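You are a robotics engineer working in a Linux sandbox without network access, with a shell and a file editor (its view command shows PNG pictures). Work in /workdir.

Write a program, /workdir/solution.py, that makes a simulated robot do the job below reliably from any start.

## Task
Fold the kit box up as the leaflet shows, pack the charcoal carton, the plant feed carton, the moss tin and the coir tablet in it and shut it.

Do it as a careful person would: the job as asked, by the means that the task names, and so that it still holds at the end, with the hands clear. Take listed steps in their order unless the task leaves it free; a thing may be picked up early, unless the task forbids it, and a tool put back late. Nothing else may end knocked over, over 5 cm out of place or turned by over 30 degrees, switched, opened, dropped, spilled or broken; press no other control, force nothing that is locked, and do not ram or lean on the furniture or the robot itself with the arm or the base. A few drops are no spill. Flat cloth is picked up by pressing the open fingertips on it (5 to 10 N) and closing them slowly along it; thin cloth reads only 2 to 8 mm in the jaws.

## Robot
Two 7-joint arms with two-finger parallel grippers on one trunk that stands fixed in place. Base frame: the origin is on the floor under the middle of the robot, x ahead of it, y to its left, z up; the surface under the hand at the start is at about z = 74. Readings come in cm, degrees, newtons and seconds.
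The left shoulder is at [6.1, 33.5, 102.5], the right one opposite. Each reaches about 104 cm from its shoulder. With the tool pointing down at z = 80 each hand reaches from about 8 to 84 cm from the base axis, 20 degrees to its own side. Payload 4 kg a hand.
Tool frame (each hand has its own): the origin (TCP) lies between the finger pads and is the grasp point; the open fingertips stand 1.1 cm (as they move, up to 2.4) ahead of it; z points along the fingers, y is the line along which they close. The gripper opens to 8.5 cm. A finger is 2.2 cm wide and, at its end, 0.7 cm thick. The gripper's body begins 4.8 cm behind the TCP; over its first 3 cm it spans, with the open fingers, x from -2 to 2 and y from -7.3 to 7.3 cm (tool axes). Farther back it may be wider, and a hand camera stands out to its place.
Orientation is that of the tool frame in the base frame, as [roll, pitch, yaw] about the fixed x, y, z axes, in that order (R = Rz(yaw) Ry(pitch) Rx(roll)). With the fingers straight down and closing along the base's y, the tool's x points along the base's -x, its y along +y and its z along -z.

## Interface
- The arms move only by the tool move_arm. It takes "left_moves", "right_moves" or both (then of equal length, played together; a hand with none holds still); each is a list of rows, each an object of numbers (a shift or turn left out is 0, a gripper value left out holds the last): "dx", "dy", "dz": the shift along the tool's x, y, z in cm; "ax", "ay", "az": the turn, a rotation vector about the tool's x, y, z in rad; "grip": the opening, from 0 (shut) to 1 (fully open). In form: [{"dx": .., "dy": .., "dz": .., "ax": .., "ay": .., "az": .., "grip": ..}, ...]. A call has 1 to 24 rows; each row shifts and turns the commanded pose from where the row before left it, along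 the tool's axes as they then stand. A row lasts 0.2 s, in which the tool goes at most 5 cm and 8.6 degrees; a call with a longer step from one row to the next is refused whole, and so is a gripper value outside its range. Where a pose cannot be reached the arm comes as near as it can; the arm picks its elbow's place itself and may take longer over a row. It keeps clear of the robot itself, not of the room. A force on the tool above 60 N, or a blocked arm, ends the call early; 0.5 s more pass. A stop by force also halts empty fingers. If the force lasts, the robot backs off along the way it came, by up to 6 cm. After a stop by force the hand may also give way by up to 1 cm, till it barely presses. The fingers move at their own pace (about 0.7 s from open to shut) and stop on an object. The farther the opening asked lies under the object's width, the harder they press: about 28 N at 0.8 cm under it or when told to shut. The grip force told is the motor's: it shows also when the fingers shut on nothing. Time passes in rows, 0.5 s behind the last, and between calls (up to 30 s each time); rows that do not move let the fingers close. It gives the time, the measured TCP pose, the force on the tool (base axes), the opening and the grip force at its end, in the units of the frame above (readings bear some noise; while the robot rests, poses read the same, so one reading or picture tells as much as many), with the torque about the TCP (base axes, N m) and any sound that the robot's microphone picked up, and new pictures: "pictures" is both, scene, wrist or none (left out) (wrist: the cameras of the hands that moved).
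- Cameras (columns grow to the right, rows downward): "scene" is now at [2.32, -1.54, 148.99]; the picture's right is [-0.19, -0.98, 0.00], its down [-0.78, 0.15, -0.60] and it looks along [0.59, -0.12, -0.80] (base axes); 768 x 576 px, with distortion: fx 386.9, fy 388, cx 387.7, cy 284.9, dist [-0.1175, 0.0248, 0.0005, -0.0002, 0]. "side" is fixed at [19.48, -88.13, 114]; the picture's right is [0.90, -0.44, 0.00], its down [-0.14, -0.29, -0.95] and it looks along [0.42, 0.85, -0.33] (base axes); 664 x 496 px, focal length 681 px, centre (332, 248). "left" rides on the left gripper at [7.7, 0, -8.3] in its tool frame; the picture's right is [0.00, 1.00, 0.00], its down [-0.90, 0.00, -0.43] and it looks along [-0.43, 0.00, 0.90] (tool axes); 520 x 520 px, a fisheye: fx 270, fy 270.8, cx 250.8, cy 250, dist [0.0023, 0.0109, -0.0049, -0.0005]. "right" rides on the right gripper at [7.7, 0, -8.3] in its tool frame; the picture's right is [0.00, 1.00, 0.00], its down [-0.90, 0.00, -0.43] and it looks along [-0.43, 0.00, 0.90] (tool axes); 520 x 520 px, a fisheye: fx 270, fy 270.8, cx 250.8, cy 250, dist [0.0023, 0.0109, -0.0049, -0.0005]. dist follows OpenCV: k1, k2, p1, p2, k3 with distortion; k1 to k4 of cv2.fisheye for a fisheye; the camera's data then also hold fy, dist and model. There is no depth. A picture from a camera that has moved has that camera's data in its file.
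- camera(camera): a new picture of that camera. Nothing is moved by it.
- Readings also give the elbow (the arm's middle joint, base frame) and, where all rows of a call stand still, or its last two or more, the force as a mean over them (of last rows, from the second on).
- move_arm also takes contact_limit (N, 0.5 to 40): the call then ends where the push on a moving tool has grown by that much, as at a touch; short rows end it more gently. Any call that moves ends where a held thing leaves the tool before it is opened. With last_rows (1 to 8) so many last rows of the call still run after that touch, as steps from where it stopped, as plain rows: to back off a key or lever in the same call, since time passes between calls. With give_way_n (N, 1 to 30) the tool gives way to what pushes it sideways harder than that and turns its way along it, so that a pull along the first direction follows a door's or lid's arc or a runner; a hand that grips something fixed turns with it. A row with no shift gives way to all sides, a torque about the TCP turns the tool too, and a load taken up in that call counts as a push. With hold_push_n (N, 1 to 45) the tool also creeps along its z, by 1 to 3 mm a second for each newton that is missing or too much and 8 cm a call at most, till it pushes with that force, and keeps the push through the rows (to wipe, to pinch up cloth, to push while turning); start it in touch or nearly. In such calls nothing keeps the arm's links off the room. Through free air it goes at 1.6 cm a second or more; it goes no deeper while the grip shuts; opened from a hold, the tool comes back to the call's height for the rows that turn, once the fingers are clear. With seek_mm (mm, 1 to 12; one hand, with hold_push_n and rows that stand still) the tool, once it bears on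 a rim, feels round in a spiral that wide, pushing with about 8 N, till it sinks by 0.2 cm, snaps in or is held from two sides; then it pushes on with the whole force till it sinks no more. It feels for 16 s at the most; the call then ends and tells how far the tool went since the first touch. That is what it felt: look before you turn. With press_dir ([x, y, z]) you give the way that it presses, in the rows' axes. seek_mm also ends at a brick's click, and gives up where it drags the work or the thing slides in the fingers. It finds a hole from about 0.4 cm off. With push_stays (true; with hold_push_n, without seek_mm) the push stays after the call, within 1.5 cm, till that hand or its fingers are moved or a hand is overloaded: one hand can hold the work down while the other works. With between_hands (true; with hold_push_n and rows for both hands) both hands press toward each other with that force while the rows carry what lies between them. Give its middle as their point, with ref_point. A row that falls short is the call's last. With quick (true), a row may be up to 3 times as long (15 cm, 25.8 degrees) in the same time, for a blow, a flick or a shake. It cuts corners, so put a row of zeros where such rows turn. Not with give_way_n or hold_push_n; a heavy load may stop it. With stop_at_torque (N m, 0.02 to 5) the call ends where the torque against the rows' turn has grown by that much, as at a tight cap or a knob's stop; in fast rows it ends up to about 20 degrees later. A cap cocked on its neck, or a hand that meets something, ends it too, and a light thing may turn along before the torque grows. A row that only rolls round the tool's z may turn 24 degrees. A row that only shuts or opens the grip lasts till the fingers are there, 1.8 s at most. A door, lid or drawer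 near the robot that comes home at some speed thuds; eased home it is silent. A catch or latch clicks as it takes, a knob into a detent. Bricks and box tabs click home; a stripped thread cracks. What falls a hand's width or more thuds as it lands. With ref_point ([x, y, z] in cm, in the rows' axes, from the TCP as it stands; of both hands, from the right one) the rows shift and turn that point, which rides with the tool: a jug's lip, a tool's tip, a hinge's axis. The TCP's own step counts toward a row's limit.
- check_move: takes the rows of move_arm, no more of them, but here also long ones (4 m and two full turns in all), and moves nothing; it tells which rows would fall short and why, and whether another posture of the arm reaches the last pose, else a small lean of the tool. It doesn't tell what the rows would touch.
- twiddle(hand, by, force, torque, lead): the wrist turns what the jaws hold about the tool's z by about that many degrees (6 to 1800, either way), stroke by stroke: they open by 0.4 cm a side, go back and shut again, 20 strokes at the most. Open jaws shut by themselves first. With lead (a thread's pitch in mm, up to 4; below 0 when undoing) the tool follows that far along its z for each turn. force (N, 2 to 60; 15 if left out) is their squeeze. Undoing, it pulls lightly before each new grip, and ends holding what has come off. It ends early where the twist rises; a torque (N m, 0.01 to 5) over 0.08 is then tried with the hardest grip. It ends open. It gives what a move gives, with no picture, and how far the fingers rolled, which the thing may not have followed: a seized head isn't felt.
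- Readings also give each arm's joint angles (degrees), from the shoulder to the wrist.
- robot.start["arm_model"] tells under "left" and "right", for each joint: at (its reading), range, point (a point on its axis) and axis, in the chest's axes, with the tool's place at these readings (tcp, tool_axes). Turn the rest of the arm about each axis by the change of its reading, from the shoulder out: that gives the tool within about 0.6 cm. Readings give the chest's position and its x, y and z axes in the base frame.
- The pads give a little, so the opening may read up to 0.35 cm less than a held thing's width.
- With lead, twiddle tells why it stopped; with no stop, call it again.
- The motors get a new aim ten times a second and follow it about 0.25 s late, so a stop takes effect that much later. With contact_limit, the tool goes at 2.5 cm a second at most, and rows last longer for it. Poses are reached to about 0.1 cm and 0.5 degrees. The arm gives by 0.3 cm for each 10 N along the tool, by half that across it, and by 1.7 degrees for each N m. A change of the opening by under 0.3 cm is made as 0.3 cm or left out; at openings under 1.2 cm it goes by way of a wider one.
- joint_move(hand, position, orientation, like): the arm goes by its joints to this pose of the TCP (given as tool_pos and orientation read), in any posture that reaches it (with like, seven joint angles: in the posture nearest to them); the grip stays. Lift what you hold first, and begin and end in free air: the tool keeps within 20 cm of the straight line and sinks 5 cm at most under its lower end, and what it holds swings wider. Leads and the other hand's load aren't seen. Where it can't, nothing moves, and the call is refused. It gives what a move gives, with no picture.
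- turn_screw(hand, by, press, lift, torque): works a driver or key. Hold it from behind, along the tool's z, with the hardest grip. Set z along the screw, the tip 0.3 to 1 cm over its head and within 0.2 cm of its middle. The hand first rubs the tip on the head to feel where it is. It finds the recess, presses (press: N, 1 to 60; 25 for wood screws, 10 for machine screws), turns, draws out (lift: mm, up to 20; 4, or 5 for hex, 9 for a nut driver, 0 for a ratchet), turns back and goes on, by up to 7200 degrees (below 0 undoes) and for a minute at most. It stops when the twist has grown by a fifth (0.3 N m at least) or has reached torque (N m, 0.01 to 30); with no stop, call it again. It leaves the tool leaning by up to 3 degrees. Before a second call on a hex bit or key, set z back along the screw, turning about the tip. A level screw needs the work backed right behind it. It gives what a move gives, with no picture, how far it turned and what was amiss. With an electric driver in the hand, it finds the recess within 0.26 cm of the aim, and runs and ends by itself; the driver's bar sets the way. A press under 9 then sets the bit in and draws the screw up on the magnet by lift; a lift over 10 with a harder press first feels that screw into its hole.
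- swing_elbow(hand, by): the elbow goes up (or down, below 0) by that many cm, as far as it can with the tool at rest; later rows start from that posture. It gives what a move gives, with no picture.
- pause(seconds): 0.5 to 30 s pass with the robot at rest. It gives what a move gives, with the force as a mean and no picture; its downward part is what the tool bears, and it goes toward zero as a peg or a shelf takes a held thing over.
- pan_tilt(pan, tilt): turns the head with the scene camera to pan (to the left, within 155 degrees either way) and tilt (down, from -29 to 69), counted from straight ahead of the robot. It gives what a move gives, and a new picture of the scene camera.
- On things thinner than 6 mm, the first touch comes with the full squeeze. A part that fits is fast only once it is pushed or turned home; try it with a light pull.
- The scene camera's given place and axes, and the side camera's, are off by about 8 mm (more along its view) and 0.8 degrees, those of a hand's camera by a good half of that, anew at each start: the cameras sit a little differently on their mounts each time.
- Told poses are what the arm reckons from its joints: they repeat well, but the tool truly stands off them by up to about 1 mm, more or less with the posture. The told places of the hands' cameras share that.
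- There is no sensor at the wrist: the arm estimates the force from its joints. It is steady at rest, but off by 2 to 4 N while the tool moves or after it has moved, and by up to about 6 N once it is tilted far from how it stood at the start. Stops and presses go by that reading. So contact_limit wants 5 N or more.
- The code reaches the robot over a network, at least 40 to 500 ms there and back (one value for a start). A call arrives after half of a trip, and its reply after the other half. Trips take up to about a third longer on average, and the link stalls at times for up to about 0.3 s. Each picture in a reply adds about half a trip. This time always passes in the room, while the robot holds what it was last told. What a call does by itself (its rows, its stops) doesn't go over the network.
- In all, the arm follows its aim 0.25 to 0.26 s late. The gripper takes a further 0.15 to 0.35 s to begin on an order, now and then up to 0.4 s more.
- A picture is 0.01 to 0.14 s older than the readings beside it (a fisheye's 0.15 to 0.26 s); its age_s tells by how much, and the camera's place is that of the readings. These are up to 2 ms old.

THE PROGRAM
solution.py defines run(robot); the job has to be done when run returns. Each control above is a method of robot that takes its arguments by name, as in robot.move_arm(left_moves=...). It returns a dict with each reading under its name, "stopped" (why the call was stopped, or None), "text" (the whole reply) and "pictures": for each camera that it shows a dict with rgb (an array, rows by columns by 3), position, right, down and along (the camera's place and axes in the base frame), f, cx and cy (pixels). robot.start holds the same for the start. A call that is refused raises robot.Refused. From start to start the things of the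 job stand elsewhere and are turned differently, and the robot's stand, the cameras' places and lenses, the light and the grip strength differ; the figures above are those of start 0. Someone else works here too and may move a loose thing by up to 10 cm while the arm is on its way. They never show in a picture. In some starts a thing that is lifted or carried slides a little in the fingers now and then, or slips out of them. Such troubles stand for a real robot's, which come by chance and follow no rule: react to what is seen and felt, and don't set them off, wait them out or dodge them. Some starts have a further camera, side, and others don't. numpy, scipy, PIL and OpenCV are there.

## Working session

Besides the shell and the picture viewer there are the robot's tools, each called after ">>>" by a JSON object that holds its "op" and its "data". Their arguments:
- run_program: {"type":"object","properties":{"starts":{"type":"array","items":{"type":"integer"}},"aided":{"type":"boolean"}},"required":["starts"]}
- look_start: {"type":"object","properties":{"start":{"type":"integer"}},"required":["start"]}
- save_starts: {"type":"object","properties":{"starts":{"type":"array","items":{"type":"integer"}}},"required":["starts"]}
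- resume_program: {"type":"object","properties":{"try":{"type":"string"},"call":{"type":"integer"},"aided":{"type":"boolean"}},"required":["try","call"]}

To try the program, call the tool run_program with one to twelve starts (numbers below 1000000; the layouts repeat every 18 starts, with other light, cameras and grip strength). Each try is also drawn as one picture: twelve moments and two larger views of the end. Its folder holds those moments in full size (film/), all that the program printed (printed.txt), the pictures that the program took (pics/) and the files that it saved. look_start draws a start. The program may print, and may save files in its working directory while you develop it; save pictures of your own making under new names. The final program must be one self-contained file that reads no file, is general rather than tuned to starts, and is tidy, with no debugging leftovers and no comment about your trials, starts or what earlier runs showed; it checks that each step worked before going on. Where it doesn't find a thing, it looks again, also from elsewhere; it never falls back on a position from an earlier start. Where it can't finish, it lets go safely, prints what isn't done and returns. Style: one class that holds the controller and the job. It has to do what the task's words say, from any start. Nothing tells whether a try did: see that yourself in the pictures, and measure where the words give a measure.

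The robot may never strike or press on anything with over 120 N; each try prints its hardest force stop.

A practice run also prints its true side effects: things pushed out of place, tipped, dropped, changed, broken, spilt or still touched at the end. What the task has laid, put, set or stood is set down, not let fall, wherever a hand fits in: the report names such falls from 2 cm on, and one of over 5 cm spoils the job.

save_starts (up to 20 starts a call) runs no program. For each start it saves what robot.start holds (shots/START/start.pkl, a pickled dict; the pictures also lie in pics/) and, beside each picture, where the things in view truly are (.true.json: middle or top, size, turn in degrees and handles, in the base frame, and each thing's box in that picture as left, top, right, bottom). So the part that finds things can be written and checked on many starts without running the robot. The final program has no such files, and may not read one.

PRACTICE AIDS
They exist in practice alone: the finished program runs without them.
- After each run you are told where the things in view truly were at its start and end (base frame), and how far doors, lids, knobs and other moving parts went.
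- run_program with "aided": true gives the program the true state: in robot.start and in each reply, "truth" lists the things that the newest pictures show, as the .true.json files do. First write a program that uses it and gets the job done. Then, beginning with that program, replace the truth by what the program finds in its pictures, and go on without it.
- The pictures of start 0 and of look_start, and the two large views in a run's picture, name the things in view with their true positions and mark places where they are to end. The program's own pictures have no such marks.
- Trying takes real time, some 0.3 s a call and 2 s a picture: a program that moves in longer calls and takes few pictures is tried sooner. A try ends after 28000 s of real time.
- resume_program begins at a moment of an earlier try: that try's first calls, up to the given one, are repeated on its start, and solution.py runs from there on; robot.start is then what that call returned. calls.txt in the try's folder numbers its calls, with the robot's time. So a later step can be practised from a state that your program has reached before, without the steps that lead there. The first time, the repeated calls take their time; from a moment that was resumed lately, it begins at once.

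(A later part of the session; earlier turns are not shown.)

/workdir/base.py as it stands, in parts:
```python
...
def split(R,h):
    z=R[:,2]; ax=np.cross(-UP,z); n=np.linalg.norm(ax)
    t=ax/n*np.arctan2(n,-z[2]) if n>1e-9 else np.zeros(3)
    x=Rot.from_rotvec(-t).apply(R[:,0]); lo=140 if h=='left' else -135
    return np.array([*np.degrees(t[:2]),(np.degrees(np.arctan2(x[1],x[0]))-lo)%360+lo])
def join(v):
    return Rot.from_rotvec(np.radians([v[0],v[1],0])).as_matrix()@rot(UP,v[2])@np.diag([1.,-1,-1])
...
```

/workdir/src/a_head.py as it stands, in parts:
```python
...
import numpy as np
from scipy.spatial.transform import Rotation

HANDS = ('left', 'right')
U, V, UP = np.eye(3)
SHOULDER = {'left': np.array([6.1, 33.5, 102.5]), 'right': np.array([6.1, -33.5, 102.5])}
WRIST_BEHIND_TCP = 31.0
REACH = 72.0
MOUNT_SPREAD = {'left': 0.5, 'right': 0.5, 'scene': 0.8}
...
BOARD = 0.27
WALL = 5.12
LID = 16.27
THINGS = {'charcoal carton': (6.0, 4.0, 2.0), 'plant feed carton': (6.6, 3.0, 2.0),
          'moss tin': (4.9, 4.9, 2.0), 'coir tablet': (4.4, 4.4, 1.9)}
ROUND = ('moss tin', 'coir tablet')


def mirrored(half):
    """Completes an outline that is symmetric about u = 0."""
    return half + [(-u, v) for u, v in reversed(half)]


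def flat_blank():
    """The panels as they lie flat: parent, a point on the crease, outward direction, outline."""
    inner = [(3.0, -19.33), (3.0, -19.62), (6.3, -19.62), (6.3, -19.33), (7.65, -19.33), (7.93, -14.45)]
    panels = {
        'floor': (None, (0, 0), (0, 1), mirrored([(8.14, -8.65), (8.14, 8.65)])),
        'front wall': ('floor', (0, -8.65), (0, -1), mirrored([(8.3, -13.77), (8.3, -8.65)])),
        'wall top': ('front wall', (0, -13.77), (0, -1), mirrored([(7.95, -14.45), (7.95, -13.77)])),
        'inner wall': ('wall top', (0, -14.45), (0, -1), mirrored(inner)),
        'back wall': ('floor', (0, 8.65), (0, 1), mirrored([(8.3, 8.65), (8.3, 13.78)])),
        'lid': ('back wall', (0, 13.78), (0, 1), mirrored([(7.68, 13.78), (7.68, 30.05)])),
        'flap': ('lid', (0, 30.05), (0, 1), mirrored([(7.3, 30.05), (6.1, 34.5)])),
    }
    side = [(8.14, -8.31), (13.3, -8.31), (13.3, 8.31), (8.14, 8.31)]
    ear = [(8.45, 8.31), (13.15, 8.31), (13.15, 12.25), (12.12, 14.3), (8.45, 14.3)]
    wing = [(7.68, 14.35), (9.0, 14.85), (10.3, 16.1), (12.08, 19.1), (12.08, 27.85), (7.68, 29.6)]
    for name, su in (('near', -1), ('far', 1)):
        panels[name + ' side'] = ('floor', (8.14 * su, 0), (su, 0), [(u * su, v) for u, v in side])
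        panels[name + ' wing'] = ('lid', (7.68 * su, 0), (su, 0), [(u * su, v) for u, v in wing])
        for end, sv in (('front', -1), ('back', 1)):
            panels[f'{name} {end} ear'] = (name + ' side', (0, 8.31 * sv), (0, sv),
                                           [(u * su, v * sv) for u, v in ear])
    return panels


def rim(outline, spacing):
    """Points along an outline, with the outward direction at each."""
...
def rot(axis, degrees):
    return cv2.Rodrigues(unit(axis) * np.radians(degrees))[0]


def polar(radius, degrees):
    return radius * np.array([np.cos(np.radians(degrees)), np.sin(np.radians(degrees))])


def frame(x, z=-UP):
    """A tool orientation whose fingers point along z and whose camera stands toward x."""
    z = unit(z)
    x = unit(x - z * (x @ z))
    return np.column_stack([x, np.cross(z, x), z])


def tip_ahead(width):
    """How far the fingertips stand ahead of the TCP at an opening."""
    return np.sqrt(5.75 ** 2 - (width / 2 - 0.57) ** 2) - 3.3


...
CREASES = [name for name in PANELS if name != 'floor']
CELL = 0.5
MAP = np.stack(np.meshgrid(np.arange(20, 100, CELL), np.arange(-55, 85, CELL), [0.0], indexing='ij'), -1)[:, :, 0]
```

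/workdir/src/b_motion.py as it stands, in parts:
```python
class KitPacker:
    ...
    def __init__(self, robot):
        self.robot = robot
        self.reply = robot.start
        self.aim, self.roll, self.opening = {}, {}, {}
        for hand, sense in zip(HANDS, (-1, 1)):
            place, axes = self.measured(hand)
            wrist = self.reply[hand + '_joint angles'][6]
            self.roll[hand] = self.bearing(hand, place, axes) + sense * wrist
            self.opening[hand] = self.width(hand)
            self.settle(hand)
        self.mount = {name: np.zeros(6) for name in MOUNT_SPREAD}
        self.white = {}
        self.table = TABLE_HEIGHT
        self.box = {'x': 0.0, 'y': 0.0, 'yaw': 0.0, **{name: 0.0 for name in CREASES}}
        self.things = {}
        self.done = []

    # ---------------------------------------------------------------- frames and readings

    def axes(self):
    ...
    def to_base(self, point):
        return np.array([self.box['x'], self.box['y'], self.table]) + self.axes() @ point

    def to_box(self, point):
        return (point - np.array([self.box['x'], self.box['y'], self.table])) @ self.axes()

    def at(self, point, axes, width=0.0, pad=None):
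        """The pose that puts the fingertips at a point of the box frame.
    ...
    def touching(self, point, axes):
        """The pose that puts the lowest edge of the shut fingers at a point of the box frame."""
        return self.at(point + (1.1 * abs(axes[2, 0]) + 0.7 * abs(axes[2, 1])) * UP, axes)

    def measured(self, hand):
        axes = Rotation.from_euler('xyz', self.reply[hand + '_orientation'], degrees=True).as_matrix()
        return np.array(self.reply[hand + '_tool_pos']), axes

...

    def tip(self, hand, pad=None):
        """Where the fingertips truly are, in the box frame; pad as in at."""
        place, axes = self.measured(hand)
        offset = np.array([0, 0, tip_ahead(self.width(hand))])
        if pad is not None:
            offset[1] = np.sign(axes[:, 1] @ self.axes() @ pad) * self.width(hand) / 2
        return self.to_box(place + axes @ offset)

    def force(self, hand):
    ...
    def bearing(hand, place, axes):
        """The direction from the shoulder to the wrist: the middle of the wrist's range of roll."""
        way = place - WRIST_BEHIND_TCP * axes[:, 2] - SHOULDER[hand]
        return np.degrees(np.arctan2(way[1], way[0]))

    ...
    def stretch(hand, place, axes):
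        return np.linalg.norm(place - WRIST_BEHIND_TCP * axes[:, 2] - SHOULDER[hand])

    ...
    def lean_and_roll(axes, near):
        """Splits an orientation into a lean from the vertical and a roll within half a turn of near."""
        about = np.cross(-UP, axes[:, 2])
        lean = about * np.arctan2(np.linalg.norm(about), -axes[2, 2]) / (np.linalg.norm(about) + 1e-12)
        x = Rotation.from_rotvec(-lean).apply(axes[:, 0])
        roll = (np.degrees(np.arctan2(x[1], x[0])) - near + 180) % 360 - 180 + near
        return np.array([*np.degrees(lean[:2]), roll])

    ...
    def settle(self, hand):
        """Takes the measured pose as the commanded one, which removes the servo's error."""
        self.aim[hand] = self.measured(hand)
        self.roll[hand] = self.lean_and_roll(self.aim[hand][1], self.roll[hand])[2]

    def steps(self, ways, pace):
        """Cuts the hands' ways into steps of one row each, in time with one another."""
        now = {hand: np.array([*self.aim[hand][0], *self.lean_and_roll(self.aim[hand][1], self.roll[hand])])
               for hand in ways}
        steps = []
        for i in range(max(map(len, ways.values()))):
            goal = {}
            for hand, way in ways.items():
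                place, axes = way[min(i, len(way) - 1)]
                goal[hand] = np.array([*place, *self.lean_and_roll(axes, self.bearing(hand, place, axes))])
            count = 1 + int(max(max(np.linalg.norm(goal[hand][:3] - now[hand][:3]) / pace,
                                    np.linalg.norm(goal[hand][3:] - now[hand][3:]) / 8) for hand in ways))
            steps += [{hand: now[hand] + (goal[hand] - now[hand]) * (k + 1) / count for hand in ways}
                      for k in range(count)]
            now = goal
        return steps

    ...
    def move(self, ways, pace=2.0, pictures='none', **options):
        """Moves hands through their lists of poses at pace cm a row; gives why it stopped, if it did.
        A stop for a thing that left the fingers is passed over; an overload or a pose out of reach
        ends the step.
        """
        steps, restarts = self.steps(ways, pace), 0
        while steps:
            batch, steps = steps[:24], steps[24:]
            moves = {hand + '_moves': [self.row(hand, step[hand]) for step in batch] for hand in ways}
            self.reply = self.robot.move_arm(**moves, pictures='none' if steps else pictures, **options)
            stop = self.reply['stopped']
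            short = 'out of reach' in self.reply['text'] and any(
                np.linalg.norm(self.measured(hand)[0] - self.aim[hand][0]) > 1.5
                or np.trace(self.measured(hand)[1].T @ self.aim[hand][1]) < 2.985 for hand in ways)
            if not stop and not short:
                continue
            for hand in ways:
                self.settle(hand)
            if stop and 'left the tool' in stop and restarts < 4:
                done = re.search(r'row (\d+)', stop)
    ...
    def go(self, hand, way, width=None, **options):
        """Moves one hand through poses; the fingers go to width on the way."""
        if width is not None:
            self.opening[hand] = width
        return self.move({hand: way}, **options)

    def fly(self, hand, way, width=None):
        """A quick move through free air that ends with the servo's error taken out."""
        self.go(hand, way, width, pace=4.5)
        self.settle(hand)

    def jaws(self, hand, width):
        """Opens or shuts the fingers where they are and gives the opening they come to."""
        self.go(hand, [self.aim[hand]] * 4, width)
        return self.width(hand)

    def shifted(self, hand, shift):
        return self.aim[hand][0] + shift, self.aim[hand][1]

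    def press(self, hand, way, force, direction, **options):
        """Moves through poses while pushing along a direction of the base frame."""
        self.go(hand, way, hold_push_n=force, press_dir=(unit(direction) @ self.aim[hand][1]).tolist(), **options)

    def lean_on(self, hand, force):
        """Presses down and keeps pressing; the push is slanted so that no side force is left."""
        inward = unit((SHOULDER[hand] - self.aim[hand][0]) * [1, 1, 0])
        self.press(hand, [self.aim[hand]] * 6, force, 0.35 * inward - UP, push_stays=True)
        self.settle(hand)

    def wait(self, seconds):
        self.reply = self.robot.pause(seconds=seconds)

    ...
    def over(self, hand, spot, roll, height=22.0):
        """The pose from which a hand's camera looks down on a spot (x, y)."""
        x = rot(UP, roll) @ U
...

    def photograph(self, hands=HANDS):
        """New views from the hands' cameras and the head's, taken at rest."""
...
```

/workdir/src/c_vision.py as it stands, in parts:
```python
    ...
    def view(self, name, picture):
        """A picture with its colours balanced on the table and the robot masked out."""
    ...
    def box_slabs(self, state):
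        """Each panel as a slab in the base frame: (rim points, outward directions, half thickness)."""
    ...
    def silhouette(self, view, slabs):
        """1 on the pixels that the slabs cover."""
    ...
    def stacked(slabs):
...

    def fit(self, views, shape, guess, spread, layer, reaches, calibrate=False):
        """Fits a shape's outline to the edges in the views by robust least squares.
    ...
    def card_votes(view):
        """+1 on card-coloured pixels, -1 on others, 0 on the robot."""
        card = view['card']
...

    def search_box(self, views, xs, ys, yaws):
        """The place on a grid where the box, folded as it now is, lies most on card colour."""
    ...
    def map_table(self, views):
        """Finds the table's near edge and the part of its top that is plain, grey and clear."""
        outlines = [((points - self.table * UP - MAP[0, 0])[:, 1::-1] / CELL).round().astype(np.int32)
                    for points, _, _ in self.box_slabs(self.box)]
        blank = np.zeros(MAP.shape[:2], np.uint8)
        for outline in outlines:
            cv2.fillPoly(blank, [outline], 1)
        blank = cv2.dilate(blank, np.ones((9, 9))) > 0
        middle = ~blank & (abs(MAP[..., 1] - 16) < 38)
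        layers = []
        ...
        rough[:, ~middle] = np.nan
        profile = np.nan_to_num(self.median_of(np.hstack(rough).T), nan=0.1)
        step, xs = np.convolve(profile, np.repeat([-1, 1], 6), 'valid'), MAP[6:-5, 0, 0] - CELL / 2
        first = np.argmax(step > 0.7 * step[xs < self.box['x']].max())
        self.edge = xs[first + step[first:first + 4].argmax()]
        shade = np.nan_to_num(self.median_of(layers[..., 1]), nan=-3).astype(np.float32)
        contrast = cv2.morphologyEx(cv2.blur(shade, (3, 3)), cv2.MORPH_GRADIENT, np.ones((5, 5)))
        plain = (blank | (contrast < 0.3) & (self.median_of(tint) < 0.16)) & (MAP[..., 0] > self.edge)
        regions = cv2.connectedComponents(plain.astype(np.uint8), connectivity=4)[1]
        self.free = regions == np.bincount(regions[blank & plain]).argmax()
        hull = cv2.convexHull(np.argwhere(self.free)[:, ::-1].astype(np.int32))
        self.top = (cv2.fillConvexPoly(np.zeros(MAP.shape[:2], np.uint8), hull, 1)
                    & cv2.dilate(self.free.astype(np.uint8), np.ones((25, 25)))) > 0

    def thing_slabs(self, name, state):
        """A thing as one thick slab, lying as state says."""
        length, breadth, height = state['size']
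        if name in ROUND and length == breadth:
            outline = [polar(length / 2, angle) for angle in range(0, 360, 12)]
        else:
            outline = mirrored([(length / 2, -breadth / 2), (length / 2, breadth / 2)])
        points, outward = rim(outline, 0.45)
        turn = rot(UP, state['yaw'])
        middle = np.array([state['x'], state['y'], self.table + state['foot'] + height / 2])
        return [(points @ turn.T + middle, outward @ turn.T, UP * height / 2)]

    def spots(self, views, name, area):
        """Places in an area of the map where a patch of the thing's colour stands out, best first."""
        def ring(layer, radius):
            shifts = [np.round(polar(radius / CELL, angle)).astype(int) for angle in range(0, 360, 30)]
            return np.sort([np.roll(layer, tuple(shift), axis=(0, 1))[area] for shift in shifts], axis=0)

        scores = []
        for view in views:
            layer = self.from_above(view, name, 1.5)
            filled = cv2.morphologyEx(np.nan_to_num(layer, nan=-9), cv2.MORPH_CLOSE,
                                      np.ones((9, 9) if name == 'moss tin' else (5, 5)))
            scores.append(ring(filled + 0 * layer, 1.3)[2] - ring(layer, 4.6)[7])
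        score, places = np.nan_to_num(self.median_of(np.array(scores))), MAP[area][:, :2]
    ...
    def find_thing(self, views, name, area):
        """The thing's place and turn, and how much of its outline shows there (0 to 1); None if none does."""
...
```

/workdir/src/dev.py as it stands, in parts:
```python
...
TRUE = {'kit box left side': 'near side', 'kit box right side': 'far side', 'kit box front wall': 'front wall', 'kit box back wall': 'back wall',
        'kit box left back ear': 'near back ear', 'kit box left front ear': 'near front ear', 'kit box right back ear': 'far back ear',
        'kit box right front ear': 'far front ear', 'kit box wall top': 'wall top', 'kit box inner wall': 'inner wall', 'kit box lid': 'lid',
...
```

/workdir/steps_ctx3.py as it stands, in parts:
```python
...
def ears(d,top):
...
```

```bash
cd /workdir && python3 - <<'EOF'
import re
p='src/a_head.py'; s=open(p).read()
s=s.replace("""WRIST_BEHIND_TCP = 31.0
""","""ROLL_MIDDLE = {'left': -25.0, 'right': 30.0}
WRIST_BEHIND_TCP = 31.0
""")
s=s.replace("""ROUND = ('moss tin', 'coir tablet')
""","""ROUND = ('moss tin', 'coir tablet')
SLOTS = {'charcoal carton': (-3.4, -3.0), 'plant feed carton': (3.9, 3.2),
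         'moss tin': (-2.95, 4.0), 'coir tablet': (3.2, -3.6)}

# What a part of the job needs round the box: wrists within reach (u, v, z), table under the box
# up to so far toward the robot, and rectangles with nothing in them (u from, to, v from, to).
FOR_SIDES = {'wrists': [('left', (14.7, 4, 33)), ('right', (0, -21, 30))], 'table': 15.8,
             'clear': [(-14, 14, -15, 35), (-9, 9, -20.5, 0), (-16, 18, -3, 11)]}
FOR_FRONT = {'wrists': [('right', (5.9, -4.7, 36)), ('right', (9, -12.5, 36)), ('left', (9, 12.5, 36))],
             'table': 11.0, 'clear': [(-13, 13, -15, 35), (-11, 9, -21, 0), (-4, 2, -24.5, 0)]}
FOR_LID = {'wrists': [('right', (3.9, 3.2, 34)), ('left', (0, 62, 19)), ('left', (10.6, 60, 32))],
           'table': 11.0, 'clear': [(-13, 13, -11, 46)]}
""")
s=s.replace('''def frame(x, z=-UP):''','''def along(degrees):
    """The direction that far up from v."""
    return np.array([0, *polar(1, degrees)])


def frame(x, z=-UP):''')
open(p,'w').write(s)

p='src/b_motion.py'; s=open(p).read()
s=s.replace("""        self.things = {}
        self.done = []
""","""        self.things = {}
        self.edge = self.top = self.room = None
        self.holder = self.carried = None
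        self.clicks = 0
""")
s=s.replace("self.lean_and_roll(axes, self.bearing(hand, place, axes))","self.lean_and_roll(axes, ROLL_MIDDLE[hand])")
s=s.replace("""            stop = self.reply['stopped']
""","""            self.clicks += ''.join(re.findall(r'heard: .*', self.reply['text'])).count('click')
            stop = self.reply['stopped']
""")
s=s.replace('''    def tip(self, hand, pad=None):
        """Where the fingertips truly are, in the box frame; pad as in at."""
        place, axes = self.measured(hand)
        offset = np.array([0, 0, tip_ahead(self.width(hand))])
        if pad is not None:
            offset[1] = np.sign(axes[:, 1] @ self.axes() @ pad) * self.width(hand) / 2
        return self.to_box(place + axes @ offset)
''','''    def tip(self, hand):
        """Where the fingertips truly are, in the box frame."""
        place, axes = self.measured(hand)
        return self.to_box(place + axes[:, 2] * tip_ahead(self.width(hand)))

    def lag(self, hand):
        """How far the fingertips stand from where they were sent, along the box's axes."""
        place, axes = self.aim[hand]
        return self.tip(hand) - self.to_box(place + axes[:, 2] * tip_ahead(self.opening[hand]))
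''')
s=s.replace('''    def jaws(self, hand, width):''','''    def guarded(self, hand, way, limit=10):
        """A slow move on which nothing should be met."""
        if self.go(hand, way, pace=1.0, contact_limit=limit):
            raise RuntimeError(f'the {hand} hand met something')

    def jaws(self, hand, width):''')
open(p,'w').write(s)

p='src/c_vision.py'; s=open(p).read()
old=s[s.index("        regions = cv2.connectedComponents"):s.index("    def thing_slabs")]
new='''        regions = cv2.connectedComponents(plain.astype(np.uint8), connectivity=4)[1]
        free = regions == np.bincount(regions[blank & plain]).argmax()
        hull = cv2.convexHull(np.argwhere(free)[:, ::-1].astype(np.int32))
        self.top = (cv2.fillConvexPoly(np.zeros(MAP.shape[:2], np.uint8), hull, 1)
                    & cv2.dilate(free.astype(np.uint8), np.ones((25, 25)))) > 0
        for name in THINGS:
            self.things[name] = self.find_thing(views, name, self.top)
            if self.things[name]:
                free |= self.top & (self.distance_to(name, MAP) < 6.5)
        free = ndimage.binary_closing(free | (MAP[..., 0] < self.edge + 1.5), iterations=3, border_value=1)
        self.room = CELL * (ndimage.distance_transform_edt(free) - ndimage.distance_transform_edt(~free))

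    def room_at(self, points):
        """How far points lie from whatever stands fixed on the table, or from its far ends."""
        cells = np.moveaxis(points[..., :2] - MAP[0, 0, :2], -1, 0) / CELL
        return ndimage.map_coordinates(self.room, cells, order=1, mode='nearest')

    def distance_to(self, name, points):
        """How far points lie from a thing's middle, seen from above."""
        return np.hypot(points[..., 0] - self.things[name]['x'], points[..., 1] - self.things[name]['y'])

    def gap_to(self, name, points):
        """How far points lie outside a thing's outline, seen from above."""
        thing = self.things[name]
        if name in ROUND:
            return self.distance_to(name, points) - thing['size'][0] / 2
        offset = (points[..., :2] - [thing['x'], thing['y']]) @ rot(UP, thing['yaw'])[:2, :2]
        return (abs(offset) - np.array(thing['size'][:2]) / 2).max(axis=-1)

'''
s=s.replace(old,new).replace('''"""Finds the table's near edge and the part of its top that is plain, grey and clear."""''','''"""Finds the table's near edge, the things on its top and the room there is round them."""''')
open(p,'w').write(s)
p='src/a_head.py'; s=open(p).read()
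s=s.replace("from scipy.spatial","from scipy import ndimage\nfrom scipy.spatial"); open(p,'w').write(s)
EOF
cat > src/d_look.py <<'EOF'

    # ---------------------------------------------------------------- looking

    def lookout(self, hand):
        """The pose, well above the box, from which a hand's camera sees its half of it."""
        top = self.stacked(self.box_slabs(self.box))[0][:, 2].max() - self.table
        spot = self.to_base((16 if hand == 'left' else -14) * V)
        return self.over(hand, spot, self.box['yaw'], max(22, top + 8))

    def withdraw(self, hands=HANDS):
        """Takes hands straight up off the work and on to their lookouts."""
        if self.holder in hands:
            self.fly(self.holder, [self.shifted(self.holder, 7 * UP)])
            self.holder = None
        ways = {}
        for hand in hands:
            goal = self.lookout(hand)
            ways[hand] = [self.shifted(hand, max(0, goal[0][2] - self.aim[hand][0][2] - 3) * UP), goal]
            self.opening[hand] = 0.0
        self.move(ways, pace=4.5)
        for hand in hands:
            self.settle(hand)

    def survey(self):
        """Finds the flat box, sets the cameras right by its outline and maps the table."""
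        views = [self.view(name, picture) for name, picture in self.reply['pictures'].items()
                 if name in self.mount]
        self.box = self.search_box(views, np.arange(35, 81, 3), np.arange(-25, 53, 3), np.arange(-90, 91, 10))
        self.opening = {hand: 0.0 for hand in HANDS}
        spots = {'left': self.to_base(14 * V), 'right': self.to_base(0 * V) - 22 * V}
        for roll in (90, 0):
            self.move({hand: [self.over(hand, spots[hand], np.sign(self.roll[hand]) * roll)] for hand in HANDS},
                      pace=4.5)
            views += self.photograph()
        self.search_near(views, 4, 12)
        self.box, support = self.fit(views, self.box_slabs, self.box, {'x': 3, 'y': 3, 'yaw': 8}, 'card',
                                     (2, 1.5, 1, 0.6, 0.4, 0.4, 0.4), calibrate=True)
        if self.share(support) < 0.7:
            raise RuntimeError('the flat box is not in sight')
        self.map_table(views)

    def search_near(self, views, shift, turn):
        """Seeks the box within a shift and a turn of where it is thought to be."""
        for shifts, turns in ((np.arange(-shift, shift + 1, 2), np.arange(-turn, turn + 1, 6)),
                              (np.arange(-2, 2.1, 0.5), np.arange(-6, 7, 2))):
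            self.box = self.search_box(views, self.box['x'] + shifts, self.box['y'] + shifts,
                                       self.box['yaw'] + turns)

    @staticmethod
    def share(support):
        """The part of an outline in sight that lies on edges."""
        return support[:, 0].sum() / (support[:, 1].sum() + 4)

    def scan(self, views, name):
        """Sets a crease to the angle at which the box best fills the card-coloured pixels.

        Of angles that look alike, the one nearest to that expected is taken.
        """
        angles = np.arange(-48 if 'ear' in name else 0, 121, 6.0)
        votes = [self.card_votes(view) for view in views]
        scores = []
        for angle in angles:
            slabs = self.box_slabs({**self.box, name: angle})
            scores.append(sum((vote * self.silhouette(view, slabs)).sum() for view, vote in zip(views, votes)))
        self.box[name] = angles[np.argmax(np.array(scores) - 1.0 * abs(angles - self.box[name]))]

    def locate(self, views, unsure):
        """Fits the box to the views; gives how much of its outline agrees with them."""
        for name in unsure:
            self.scan(views, name)
        spread = {'x': 1.5, 'y': 1.5, 'yaw': 5, **{name: 4 for name in unsure}}
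        self.box, support = self.fit(views, self.box_slabs, self.box, spread, 'card', (1.5, 1, 0.6, 0.4, 0.4))
        return self.share(support)

    def look(self, *unsure):
        """Finds the box anew with the hands that are free, and the angles of the creases named."""
        hands = [hand for hand in HANDS if hand != self.holder]
        self.withdraw(hands)
        views = self.photograph(hands)
        expected = dict(self.box)
        if self.locate(views, unsure) < 0.7:
            self.box = expected
            self.search_near(views, 14, 48)
            if self.locate(views, unsure) < 0.55:
                raise RuntimeError('the box is not where or how it should be')
        return views

    def find(self, name):
        """Looks for a thing where it was last seen, then all over the table."""
        last = self.things[name]
        spots = [(x, y) for y in (-15, 5, -30) for x in (self.edge + 15, self.edge + 35)]
        for i, spot in enumerate(([(last['x'], last['y'])] if last else []) + spots):
            self.fly('right', [self.over('right', spot, 0)])
            views = self.photograph(['right'])
            found = self.find_thing(views, name, self.top)
            if found:
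                self.things[name] = found
                return
        raise RuntimeError(f'the {name} is not in sight')
EOF
cat > src/e_place.py <<'EOF'

    # ---------------------------------------------------------------- making room

    @staticmethod
    def spread_out(places, points):
        """Points of the box frame in the base frame, for each of the box's places (x, y, yaw)."""
        turn = np.exp(1j * np.radians(places[:, 2:]))
        spots = places[:, :1] + 1j * places[:, 1:2] + turn * (points[:, 0] + 1j * points[:, 1])
        return np.stack([spots.real, spots.imag], -1)

    def shortfall(self, places, needs):
        """By how many cm each place of the box misses the reach, the table or the room that are needed."""
        short = [self.edge + needs['table'] - places[:, 0]]
        for hand, wrist in needs['wrists']:
            way = self.spread_out(places, np.array([wrist]))[:, 0] - SHOULDER[hand][:2]
            short.append(np.hypot(np.hypot(*way.T), self.table + wrist[2] - SHOULDER[hand][2]) - REACH)
        for u0, u1, v0, v1 in needs['clear']:
            border = rim([(u0, v0), (u1, v0), (u1, v1), (u0, v1)], 2.0)[0]
            short.append(-self.room_at(self.spread_out(places, border)).min(axis=1))
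        return np.max(short, axis=0)

    @staticmethod
    def clearance(places, needs, spots):
        """How far each spot lies outside the room needed, for each place of the box."""
        offset = (spots[:, 0] + 1j * spots[:, 1] - places[:, :1] - 1j * places[:, 1:2]) \
            * np.exp(-1j * np.radians(places[:, 2:]))
        return np.min([np.hypot(offset.real - offset.real.clip(u0, u1), offset.imag - offset.imag.clip(v0, v1))
                       for u0, u1, v0, v1 in needs['clear']], axis=0)

    def loose(self):
        """The things seen on the table."""
        return [name for name, thing in self.things.items()
                if thing and abs(self.to_box(np.array([thing['x'], thing['y'], 0]))[:2]).max() > 8]

    def in_the_way(self, places, needs):
        """For each place of the box, which of the loose things lie in the room needed there."""
        spots = np.array([(self.things[name]['x'], self.things[name]['y']) for name in self.loose()])
        return self.clearance(places, needs, spots.reshape(-1, 2)) < 3.0

    def here(self):
        return np.array([self.box['x'], self.box['y'], self.box['yaw']])

    def plan(self, needs, later):
        """The best place for the box, or the one it has if that will do, and the things in its way."""
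        grid = np.meshgrid(np.arange(self.edge + 8, self.edge + 30, 0.5), np.arange(-5, 40, 0.5), [0.0])
        places = np.vstack([self.here(), np.stack(grid, -1).reshape(-1, 3)])
        margin = np.where(np.arange(len(places)) > 0, 1.2, 0.0)
        blocking = self.in_the_way(places, needs)
        for part in (0.33, 0.66):
            blocking |= self.in_the_way(places[0] + part * (places - places[0]), needs)
        cost = 5 * np.maximum(0, self.shortfall(places, needs) + margin) + 2 * blocking.sum(axis=1)
        cost += 0.04 * np.linalg.norm((places - places[0])[:, :2], axis=1) + margin
        for need in later:
            cost += np.clip(3 * (self.shortfall(places, need) + margin), 0, 1.5)
            cost += 0.7 * self.in_the_way(places, need).sum(axis=1)
        cost[0] += max(0, abs(self.box['yaw']) - 6)
        best = cost.argmin()
        return places[best], [name for name, blocks in zip(self.loose(), blocking[best]) if blocks]

    def make_room(self, needs, *later):
        """Slides the box, and sets things aside, till it lies as a part of the job needs."""
        for _ in range(8):
            goal, blocking = self.plan(needs, later)
            if blocking:
                self.withdraw()
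                self.set_aside(blocking[0], np.linspace(self.here(), goal, 4), (needs, *later))
            elif (goal != self.here()).any():
                self.withdraw()
                self.slide(goal)
            else:
                return
            self.look()
        raise RuntimeError('there is no room to work on the box')

    def poses_along(self, goal, poses):
        """The ways of hands that keep their poses on the box, as poses gives them, while it goes to goal."""
        start, ways = self.here(), []
        for place in np.linspace(start, goal, 16):
            self.box.update(zip(('x', 'y', 'yaw'), place))
            ways.append(poses())
        self.box.update(zip(('x', 'y', 'yaw'), start))
        return {hand: [way[hand] for way in ways] for hand in ways[0]}

    def slide(self, goal):
        """Slides the box: by its near side once that is up, else with a fingertip on each of two ears."""
        if self.box['near side'] > 60:
            def pinch(z, width):
                return self.at(np.array([-8.14, 0, z]), frame(V), width)

            self.fly('left', [pinch(16, 4), pinch(7, 4)], 4)
            self.guarded('left', [pinch(2.5, 4)])
            self.pinch('left', 0.15, 1.0)
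            self.move(self.poses_along(goal, lambda: {'left': pinch(2.5 - 0.3, 0.3)}), pace=1.0)
            self.jaws('left', 3)
        else:
            def tips(su, z):
                return {'left': self.touching(np.array([10.8 * su, 11, z]), rot(U, -15) @ frame(U)),
                        'right': self.touching(np.array([-10.8 * su, -11, z]), rot(U, 25) @ frame(U))}

            def strain(su):
                return max(max(self.stretch(hand, *pose) - REACH, self.edge + 2 - pose[0][0])
                           for hand, way in self.poses_along(goal, lambda: tips(su, 0)).items() for pose in way)

            step = goal - self.here()
            goal = self.here() + step * min(1, 12 / np.hypot(*step[:2]))
            su = min((-1, 1), key=strain)
            self.move({hand: [pose] for hand, pose in tips(su, 5).items()}, pace=4.5)
            for hand in HANDS:
                self.settle(hand)
            self.move({hand: [tips(su, z)[hand] for z in (1, -0.4)] for hand in HANDS})
            self.move(self.poses_along(goal + 0.15 * (goal - self.here()), lambda: tips(su, -0.4)))
        self.box.update(zip(('x', 'y', 'yaw'), goal))
EOF
cat > src/f_fold.py <<'EOF'

    # ---------------------------------------------------------------- holding and bending card

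    def pin(self, hand, v, lean=30):
        """Holds the floor down at v with shut fingers that lean away from the other hand."""
        axes = rot(U, lean if hand == 'right' else -lean) @ frame(U)
        self.withdraw()
        self.fly(hand, [self.touching(np.array([0, v, z]), axes) for z in (13, 7)], 0)
        self.guarded(hand, [self.touching(np.array([0, v, 0.5]), axes)])
        self.lean_on(hand, 34)
        self.holder = hand
        self.look()
        if np.linalg.norm(self.tip(hand) - [0, v, 0.4]) > 1.5:
            raise RuntimeError('the box is not under the finger')

    def pinch(self, hand, least, most):
        """Shuts the fingers on card of a thickness between least and most."""
        if not least < self.jaws(hand, 0) < most:
            raise RuntimeError(f'the {hand} hand missed the card')

    def expect(self, name, angle, least):
        """Looks whether a crease stays folded, at about angle and no less than least."""
        self.box[name] = angle
        self.look(name)
        if self.box[name] < least:
            raise RuntimeError(f'the {name} did not stay folded')

    def beside(self, crease, out, camera, r, z, lean=5.0, width=5.0, finger=1):
        """The pose with a finger's inner face r out from a crease and z up; the hand leans outward.

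        finger is 1 for the outer finger and -1 for the one nearer the box.
        """
        axes = rot(np.cross(UP, out), lean) @ frame(camera)
        return self.at(np.array([*crease, 0]) + r * out + z * UP, axes, width, finger * out)

    def bend(self, pose, out, radius, start, top):
        """Pushes a panel from start over to top with the left hand, holds it till it takes the crease,
        and lets it back. pose(r, z) puts the pushing face r out from the crease and z up."""
        def arc(angle):
            return polar(radius, angle) + polar(BOARD / 2, angle - 90) + [0, BOARD / 2]

        self.go('left', [pose(*arc(angle)) for angle in np.linspace(start, top, 11)])
        onward, extra = polar(1, top + 90), 0.0
        for _ in range(5):
            short = -extra - onward @ [self.lag('left') @ out, self.lag('left')[2]]
            if short < 0.1:
                break
            extra += min(0.8, 1.5 * short)
            self.go('left', [pose(*(arc(top) + extra * onward))] * 2)
        self.wait(6)
        self.go('left', [pose(*arc(angle)) for angle in np.linspace(top, start - 10, 10)])

    # ---------------------------------------------------------------- the tray

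    def fold_side(self, name, su):
        """Lifts a side by its edge till a finger gets behind it, and creases it well past upright."""
        def pose(r, z):
            return self.beside((8.14 * su, 4), su * U, V, r, z)

        if self.holder != 'right':
            self.make_room(FOR_SIDES, FOR_FRONT)
            self.pin('right', -4)
        edge = 5.16
        self.fly('left', [pose(edge + 1, 9), pose(edge + 1, 1)], 5)
        if self.box[name] < 15:
            self.go('left', [pose(edge + 0.7, -0.25)] * 2)
            bite = 0.8
            for _ in range(3):
                self.go('left', [pose(edge - bite, -0.25)] * 3, pace=0.6)
                push = su * self.force('left')[0]
                if push > 13:
                    break
                bite += min(0.6, (15 - push) / 13)
            self.go('left', [pose(*(polar(1, angle) * [edge - bite, edge - 0.7 * bite] - [0, 0.25]))
                             for angle in np.linspace(4, 38, 10)])
            z = self.tip('left')[2] - 0.2
            self.go('left', [pose(edge - 0.3, z), pose(edge + 1.3, z), pose(edge + 1.3, 0.3)])
        self.guarded('left', [pose(r - 0.4, max(0.3, z - 0.97)) for r, z in polar(edge, np.arange(12, 61, 7.5)).T]
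                     + [pose(1, edge - 1.55), pose(0, edge - 1.35)], limit=25)
        self.bend(pose, su * U, 3.7, 60, 152)
        self.box.update({name: 91, name[:-4] + 'front ear': -32, name[:-4] + 'back ear': -32})
        self.expect(name, 91, 82)

    def fold_ear(self, name, su, sv):
        """Takes an ear loosely between the fingers and turns it round its crease into the tray."""
        hand, other = ('right', 'left') if sv < 0 else ('left', 'right')
        if self.holder != other:
            self.make_room(FOR_FRONT)
            self.pin(other, *((2, 30) if sv < 0 else (-3, 25)))

        def fork(angle, z=3.0, width=0.6):
            way = rot(UP, su * sv * angle) @ (sv * V)
            return self.at(np.array([8.2 * su, 8.31 * sv, z]) + 4.3 * way, frame(-su * way), width)

        start = max(-12, self.box[name])
        self.fly(hand, [fork(start, 14, 5), fork(start, 6, 5)], 5)
        self.guarded(hand, [fork(start, 3, 5)])
        self.go(hand, [fork(max(0, start))] * 4, 0.6)
        self.go(hand, [fork(angle) for angle in np.linspace(max(0, start), 147, 21)])
        self.wait(6)
        self.go(hand, [fork(angle) for angle in np.linspace(147, 85, 10)])
        self.go(hand, [fork(85, 3, 2)] * 3 + [fork(85, 7.5, 2)], 2)
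        self.box[name.split()[0] + ' side'] = 85
        self.expect(name, 84, 40)

    def hold_for_front(self):
        if self.holder != 'left':
            self.make_room(FOR_FRONT)
            self.pin('left', -0.5)

    def front(self, r, z, lean, width=5.0, finger=1):
        return self.beside((-1, -8.65), -V, U, r, z, lean, width, finger)

    def raise_front(self):
        """Lifts the front wall by the inner wall's side edge, then gets under it and pushes it up."""
        def edge(u, angle=0.0, z=-0.15):
            axes = rot(-U, 0.35 * angle) @ rot(-V, 5 + angle / 8) @ frame(-V)
            return self.at(np.array([u, -8.65, z]) + 9.4 * along(180 - angle), axes, 5, -U)

        self.hold_for_front()
        if self.box['front wall'] < 12:
            self.fly('right', [edge(-8.8, z=9), edge(-8.8, z=1)], 5)
            self.go('right', [edge(-8.5)] * 2)
            for angles in ([0] * 9, np.linspace(2, 21, 10), np.linspace(23, 40, 9)):
                self.press('right', [edge(-8.5, angle) for angle in angles], 10, self.axes() @ U)
            self.go('right', [edge(-8.5, 40)] * 6 + [edge(-8.5, 28), edge(-8.5, 20), edge(-11.5, 20)])
            self.settle('right')
            self.go('right', [self.shifted('right', 6 * UP)])
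        self.fly('right', [self.front(12.3, 10, 35), self.front(12.3, 3, 35)], 5)
        self.guarded('right', [self.front(12.3, 0.6, 35), self.front(10.2, 0.6, 35)])
        self.go('right', [self.front(*polar(max(9, 10.2 - angle / 25), angle) + [0, 0.14], 35)
                          for angle in range(10, 100, 10)])
        self.wait(2)
        self.go('right', [self.front(*polar(9, angle) + [0, 0.14], 35) for angle in (80, 65, 50)]
                + [self.front(13.8, 5, 45)])
        self.expect('front wall', 45, 30)

    def roll_inner_wall(self):
        """Rolls the inner wall over the ears between the fingers and presses its tabs into their slots."""
        def inner_wall(bend, radius):
            return [0, 5.26] + polar(0.68, 90 + bend / 2) + polar(radius, 90 + bend) + polar(BOARD / 2, bend)

        def upright(v, z, width):
            return self.at(np.array([-1, v, z]), frame(U), width)

        self.hold_for_front()
        self.clicks = 0
        self.fly('right', [self.front(15, 12, 45, 5.5, -1), self.front(11, 6, 45, 5.5, -1)], 5.5)
        self.go('right', [self.front(*polar(8.4, angle) + [0, 0.14], 45, 5.5, -1) for angle in range(46, 91, 11)]
                + [self.front(*inner_wall(bend, 2.6 + 0.7 * bend / 90), 45, 5.5, -1) for bend in range(0, 91, 10)])
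        foot = np.array([0.2, 1.96])
        for bend in range(105, 166, 15):
            span = inner_wall(bend, 3.3) - foot
            width = np.linalg.norm(span)
            self.go('right', [self.front(*foot, np.degrees(np.arctan2(span[1], -span[0])), width)], width)
        self.go('right', [upright(-7.5, 2.3, 3)] * 3, 3)
        self.go('right', [upright(-7.5, 0.6, 3)] * 2, pace=1.0)
        for width in (2.2, 1.6, 1.0):
            self.go('right', [upright(width / 2 - 8.8, 0.5, width)] * 5, width)
        self.pinch('right', 0.6, 1.3)
        self.jaws('right', 3)
        self.fly('right', [upright(-8.3, 8, 3)])
        self.go('right', [upright(-8.2, 7, 0)] * 4 + [upright(-8.2, 5.7, 0)] * 2, 0)
        for force in (5, 10, 16, 24):
            self.press('right', [self.aim['right']] * 6, force, -UP)
            self.settle('right')
        self.fly('right', [self.shifted('right', 6 * UP)])
        self.box.update({name: 90 for name in CREASES if 'side' in name or 'front' in name},
                        **{'wall top': 92, 'inner wall': 88})
        self.expect('front wall', 90, 80)
        if self.clicks < 2:
            raise RuntimeError('the tabs did not click')
EOF
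cat > src/g_lid.py <<'EOF'

    # ---------------------------------------------------------------- the lid

    @staticmethod
    def on_lid(wall, slope, distance):
        """The point of the lid's middle line that far from the back wall, at angles from the table."""
        return np.array([0, 8.65, BOARD / 2]) + WALL * along(wall) + distance * along(slope)

    def tilted(self, pose, angle):
        """A pose as it is once the tray is tipped forward on its front edge."""
        turn, pivot = rot(self.axes() @ U, angle), self.to_base(-8.78 * V)
        return pivot + turn @ (pose[0] - pivot), turn @ pose[1]

    def on_wall(self, z, width=0.9):
        return self.at(np.array([0, -8.31, z]), frame(U), width)

    def hold_by_wall(self):
        """Holds the tray by its front wall in the right hand."""
        if self.holder != 'right':
            self.make_room(FOR_LID)
            self.withdraw()
            self.fly('right', [self.on_wall(14, 3.5), self.on_wall(6.5, 3.5)], 3.5)
            self.guarded('right', [self.on_wall(1.3, 3.5)])
            self.go('right', [self.on_wall(1.3)] * 2, 0)
            self.pinch('right', 0.6, 1.3)
            self.holder = 'right'
            self.look()

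    def on_wing(self, su, wall, slope, angle, width=0.2, distance=11.7):
        """The pose that has a wing between the fingers, which come from beyond the lid's end."""
        way = su * np.cos(np.radians(angle)) * U + np.sin(np.radians(angle)) * along(slope + 90)
        return self.at(self.on_lid(wall, slope, distance) + 7.68 * su * U + 2.9 * way,
                       frame(way, -along(slope)), width)

    def raise_back(self):
        """Tips the tray to get the fingers round the lid's wing, and creases the back wall upright by it."""
        def lid(wall, tilt=0.0, *grip):
            return self.tilted(self.on_wing(-1, wall, wall, 0, *grip), tilt)

        self.hold_by_wall()
        wall = self.box['back wall']
        tilt = max(0, 22 - wall)
        self.fly('left', [lid(wall, tilt, 5, 22)], 5)
        self.go('right', [self.tilted(self.on_wall(1.3), angle) for angle in np.linspace(0, tilt, 7)])
        self.guarded('left', [lid(wall, tilt, 5)])
        self.go('left', [lid(wall, tilt)] * 2, 0)
        self.pinch('left', 0.15, 0.6)
        angles = np.linspace(tilt, 0, 9)
        self.move({'left': [lid(wall + tilt - angle, angle) for angle in angles],
                   'right': [self.tilted(self.on_wall(1.3), angle) for angle in angles[:-1]] + [self.on_wall(0.9)]})
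        self.go('left', [lid(angle) for angle in np.linspace(wall + tilt, 91, 15)])
        self.wait(3)
        self.go('left', [lid(angle) for angle in np.linspace(91, 33, 11)])
        self.jaws('left', 3)
        self.fly('left', [lid(33, 0, 3, 23)])
        self.expect('back wall', 33, 22)

    def fold_wing(self, name, su):
        """Pinches a wing and turns it up past square."""
        self.hold_by_wall()
        wall, slope = self.box['back wall'], self.box['back wall'] + self.box['lid']
        start = self.box[name]
        self.fly('left', [self.on_wing(su, wall, slope, start, 5, distance) for distance in (24, 17)], 5)
        self.guarded('left', [self.on_wing(su, wall, slope, start, 5)])
        self.go('left', [self.on_wing(su, wall, slope, start)] * 2, 0)
        self.pinch('left', 0.15, 0.6)
        self.go('left', [self.on_wing(su, wall, slope, angle) for angle in np.linspace(start, 100, 14)])
        self.wait(3)
        self.go('left', [self.on_wing(su, wall, slope, angle) for angle in np.linspace(100, 57, 8)])
        self.jaws('left', 2.5)
        self.fly('left', [self.on_wing(su, wall, slope, 57, 2.5, 24)])
        self.expect(name, 56, 40)

    def crease_wing(self, name, su):
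        """With the lid held flat on the table, lays a wing over till it stays square."""
        def flat(angle):
            return self.touching(np.array([0, 8.65, 0.3]) + 9.6 * along(angle), rot(U, 33) @ frame(U))

        def pose(r, z):
            return self.beside((7.68 * su, 25), su * U, V, r + 0.7, z, 0, 0)

        self.withdraw()
        self.fly('right', [flat(80), flat(55)], 0)
        self.go('right', [flat(angle) for angle in (42, 34, 26, 18, 10, 1)], pace=1.5)
        self.lean_on('right', 30)
        self.holder = 'right'
        self.fly('left', [pose(4.6, 18), pose(4.6, 6)], 0)
        self.guarded('left', [pose(4.6, 2.6)])
        self.go('left', [pose(2, 3)])
        self.bend(pose, su * U, 3.4, 80, 158)
        self.withdraw(['left'])
        self.go('right', [flat(angle) for angle in (1, 8, 16, 24, 32, 40, 50)], pace=1.5)
        self.withdraw()
        self.box[name] = 93
        self.look('back wall', name)
        if self.box[name] < 84:
            raise RuntimeError(f'the {name} did not stay square')

    def fold_flap(self):
        """Pinches the flap and turns it past square; it is left open enough to press on the inner wall."""
        def flap(angle, sink=0.0, width=0.2, distance=1.6):
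            way = along(slope - 10 * sink + angle)
            return self.at(self.on_lid(wall - 5 * sink, slope - 10 * sink, LID) + distance * way,
                           frame(U, -way), width)

        self.look('back wall')
        wall, slope = self.box['back wall'], self.box['back wall'] + self.box['lid']
        start = self.box['flap']
        self.fly('right', [self.over('right', self.to_base(-25 * V), 0)])
        self.fly('left', [flap(start, 0, 5, distance) for distance in (10, 5.5)], 5)
        self.guarded('left', [flap(start, 0, 5)])
        self.go('left', [flap(start)] * 2, 0)
        self.pinch('left', 0.15, 0.6)
        self.go('left', [flap(start + (122 - start) * part, part) for part in np.linspace(0, 1, 17)])
        self.wait(4)
        self.go('left', [flap(71 + 51 * part, part) for part in np.linspace(1, 0, 8)])
        self.jaws('left', 2.5)
        self.fly('left', [flap(71, 0, 2.5, 9)])
        self.expect('flap', 70, 55)

    def shut(self):
        """The left hand brings the lid over from behind while the right holds the tray, then tucks the flap in."""
        def behind(r, z, lean, width, finger):
            return self.beside((0, 8.65), V, U, r, z, lean, width, finger)

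        def under_lid(wall, radius):
            r, z = polar(radius, wall) + polar(BOARD / 2 + 0.7 * np.cos(np.radians(wall - 20)), wall - 90)
            return behind(r, z + BOARD / 2, 70, 3.6, -1)

        def cup(slope, distance, back=0.05):
            span = (self.on_lid(90, slope, distance) + BOARD / 2 * along(slope - 90))[1:] - [8.65 + back, 3.7]
            self.opening['left'] = np.linalg.norm(span)
            return behind(back, 3.7, np.degrees(np.arctan2(span[1], -span[0])), self.opening['left'], 1)

        def on_top(v, z, lean):
            return self.touching(np.array([0, v, z]), rot(U, lean) @ frame(U))

        def tuck(v, z):
            return self.at(np.array([0, v, z]), rot(U, 60) @ frame(U))

        self.make_room(FOR_LID)
        self.look('back wall')
        wall = self.box['back wall']
        self.fly('right', [on_top(-7.8, 14, 55), on_top(-7.8, 7, 55)], 0)
        self.guarded('right', [on_top(-7.8, 5.6, 55)])
        self.lean_on('right', 15)
        self.holder = 'right'
        self.fly('left', [behind(28, 24, 50, 3.6, -1), under_lid(wall - 6, 26)], 3.6)
        self.go('left', [under_lid(*point) for point in ((wall - 6, 22), (wall - 5, 19), (40, 18), (48, 16), (55, 13.5),
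                                                         (62, 11), (70, 8.5), (78, 7.5), (86, 7.3), (93, 7.3))])
        for point in ((118, 2.6), (128, 4.5), (138, 6), (148, 7), (160, 7.3, 0.3)):
            self.go('left', [cup(*point)])
        self.holder = None
        self.go('right', [on_top(-8.2, 6.1, 55), tuck(-10.35, 6.4), tuck(-12.85, 6.9)], pace=0.8)
        self.settle('right')
        self.go('right', [tuck(-12.35, 9.4), tuck(-9.65, 9.5), tuck(-8.35, 9), tuck(-7.35, 8.6), tuck(-6.25, 8.3)],
                pace=0.8)
        self.move({'left': [cup(169, 7.3, 0.2)], 'right': [tuck(-7.05, 6.3)]}, pace=0.6)
        self.move({'left': [cup(175, 7.3, 0.1)], 'right': [tuck(-7.35, 6.3)]}, pace=0.6)
        self.fly('right', [tuck(-10.35, 6.9), on_top(-9, 11, 45), on_top(-5, 9, 30)])
        self.guarded('right', [on_top(-5, 5.25, 30)], limit=14)
        self.wait(5)
        self.go('left', [behind(1.5, 5.5, 30, 8.3, 1), behind(8, 14, 30, 8.3, 1)])
        self.go('right', [on_top(-5, z, 30) for z in (5.4, 6, 6.5, 7)])
        self.box.update({'back wall': 89, 'lid': 91, 'flap': 88, 'near back ear': 90, 'far back ear': 90})
        self.wait(3)
        self.expect('lid', 91, 85)
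EOF
```

```text
(no output)
```

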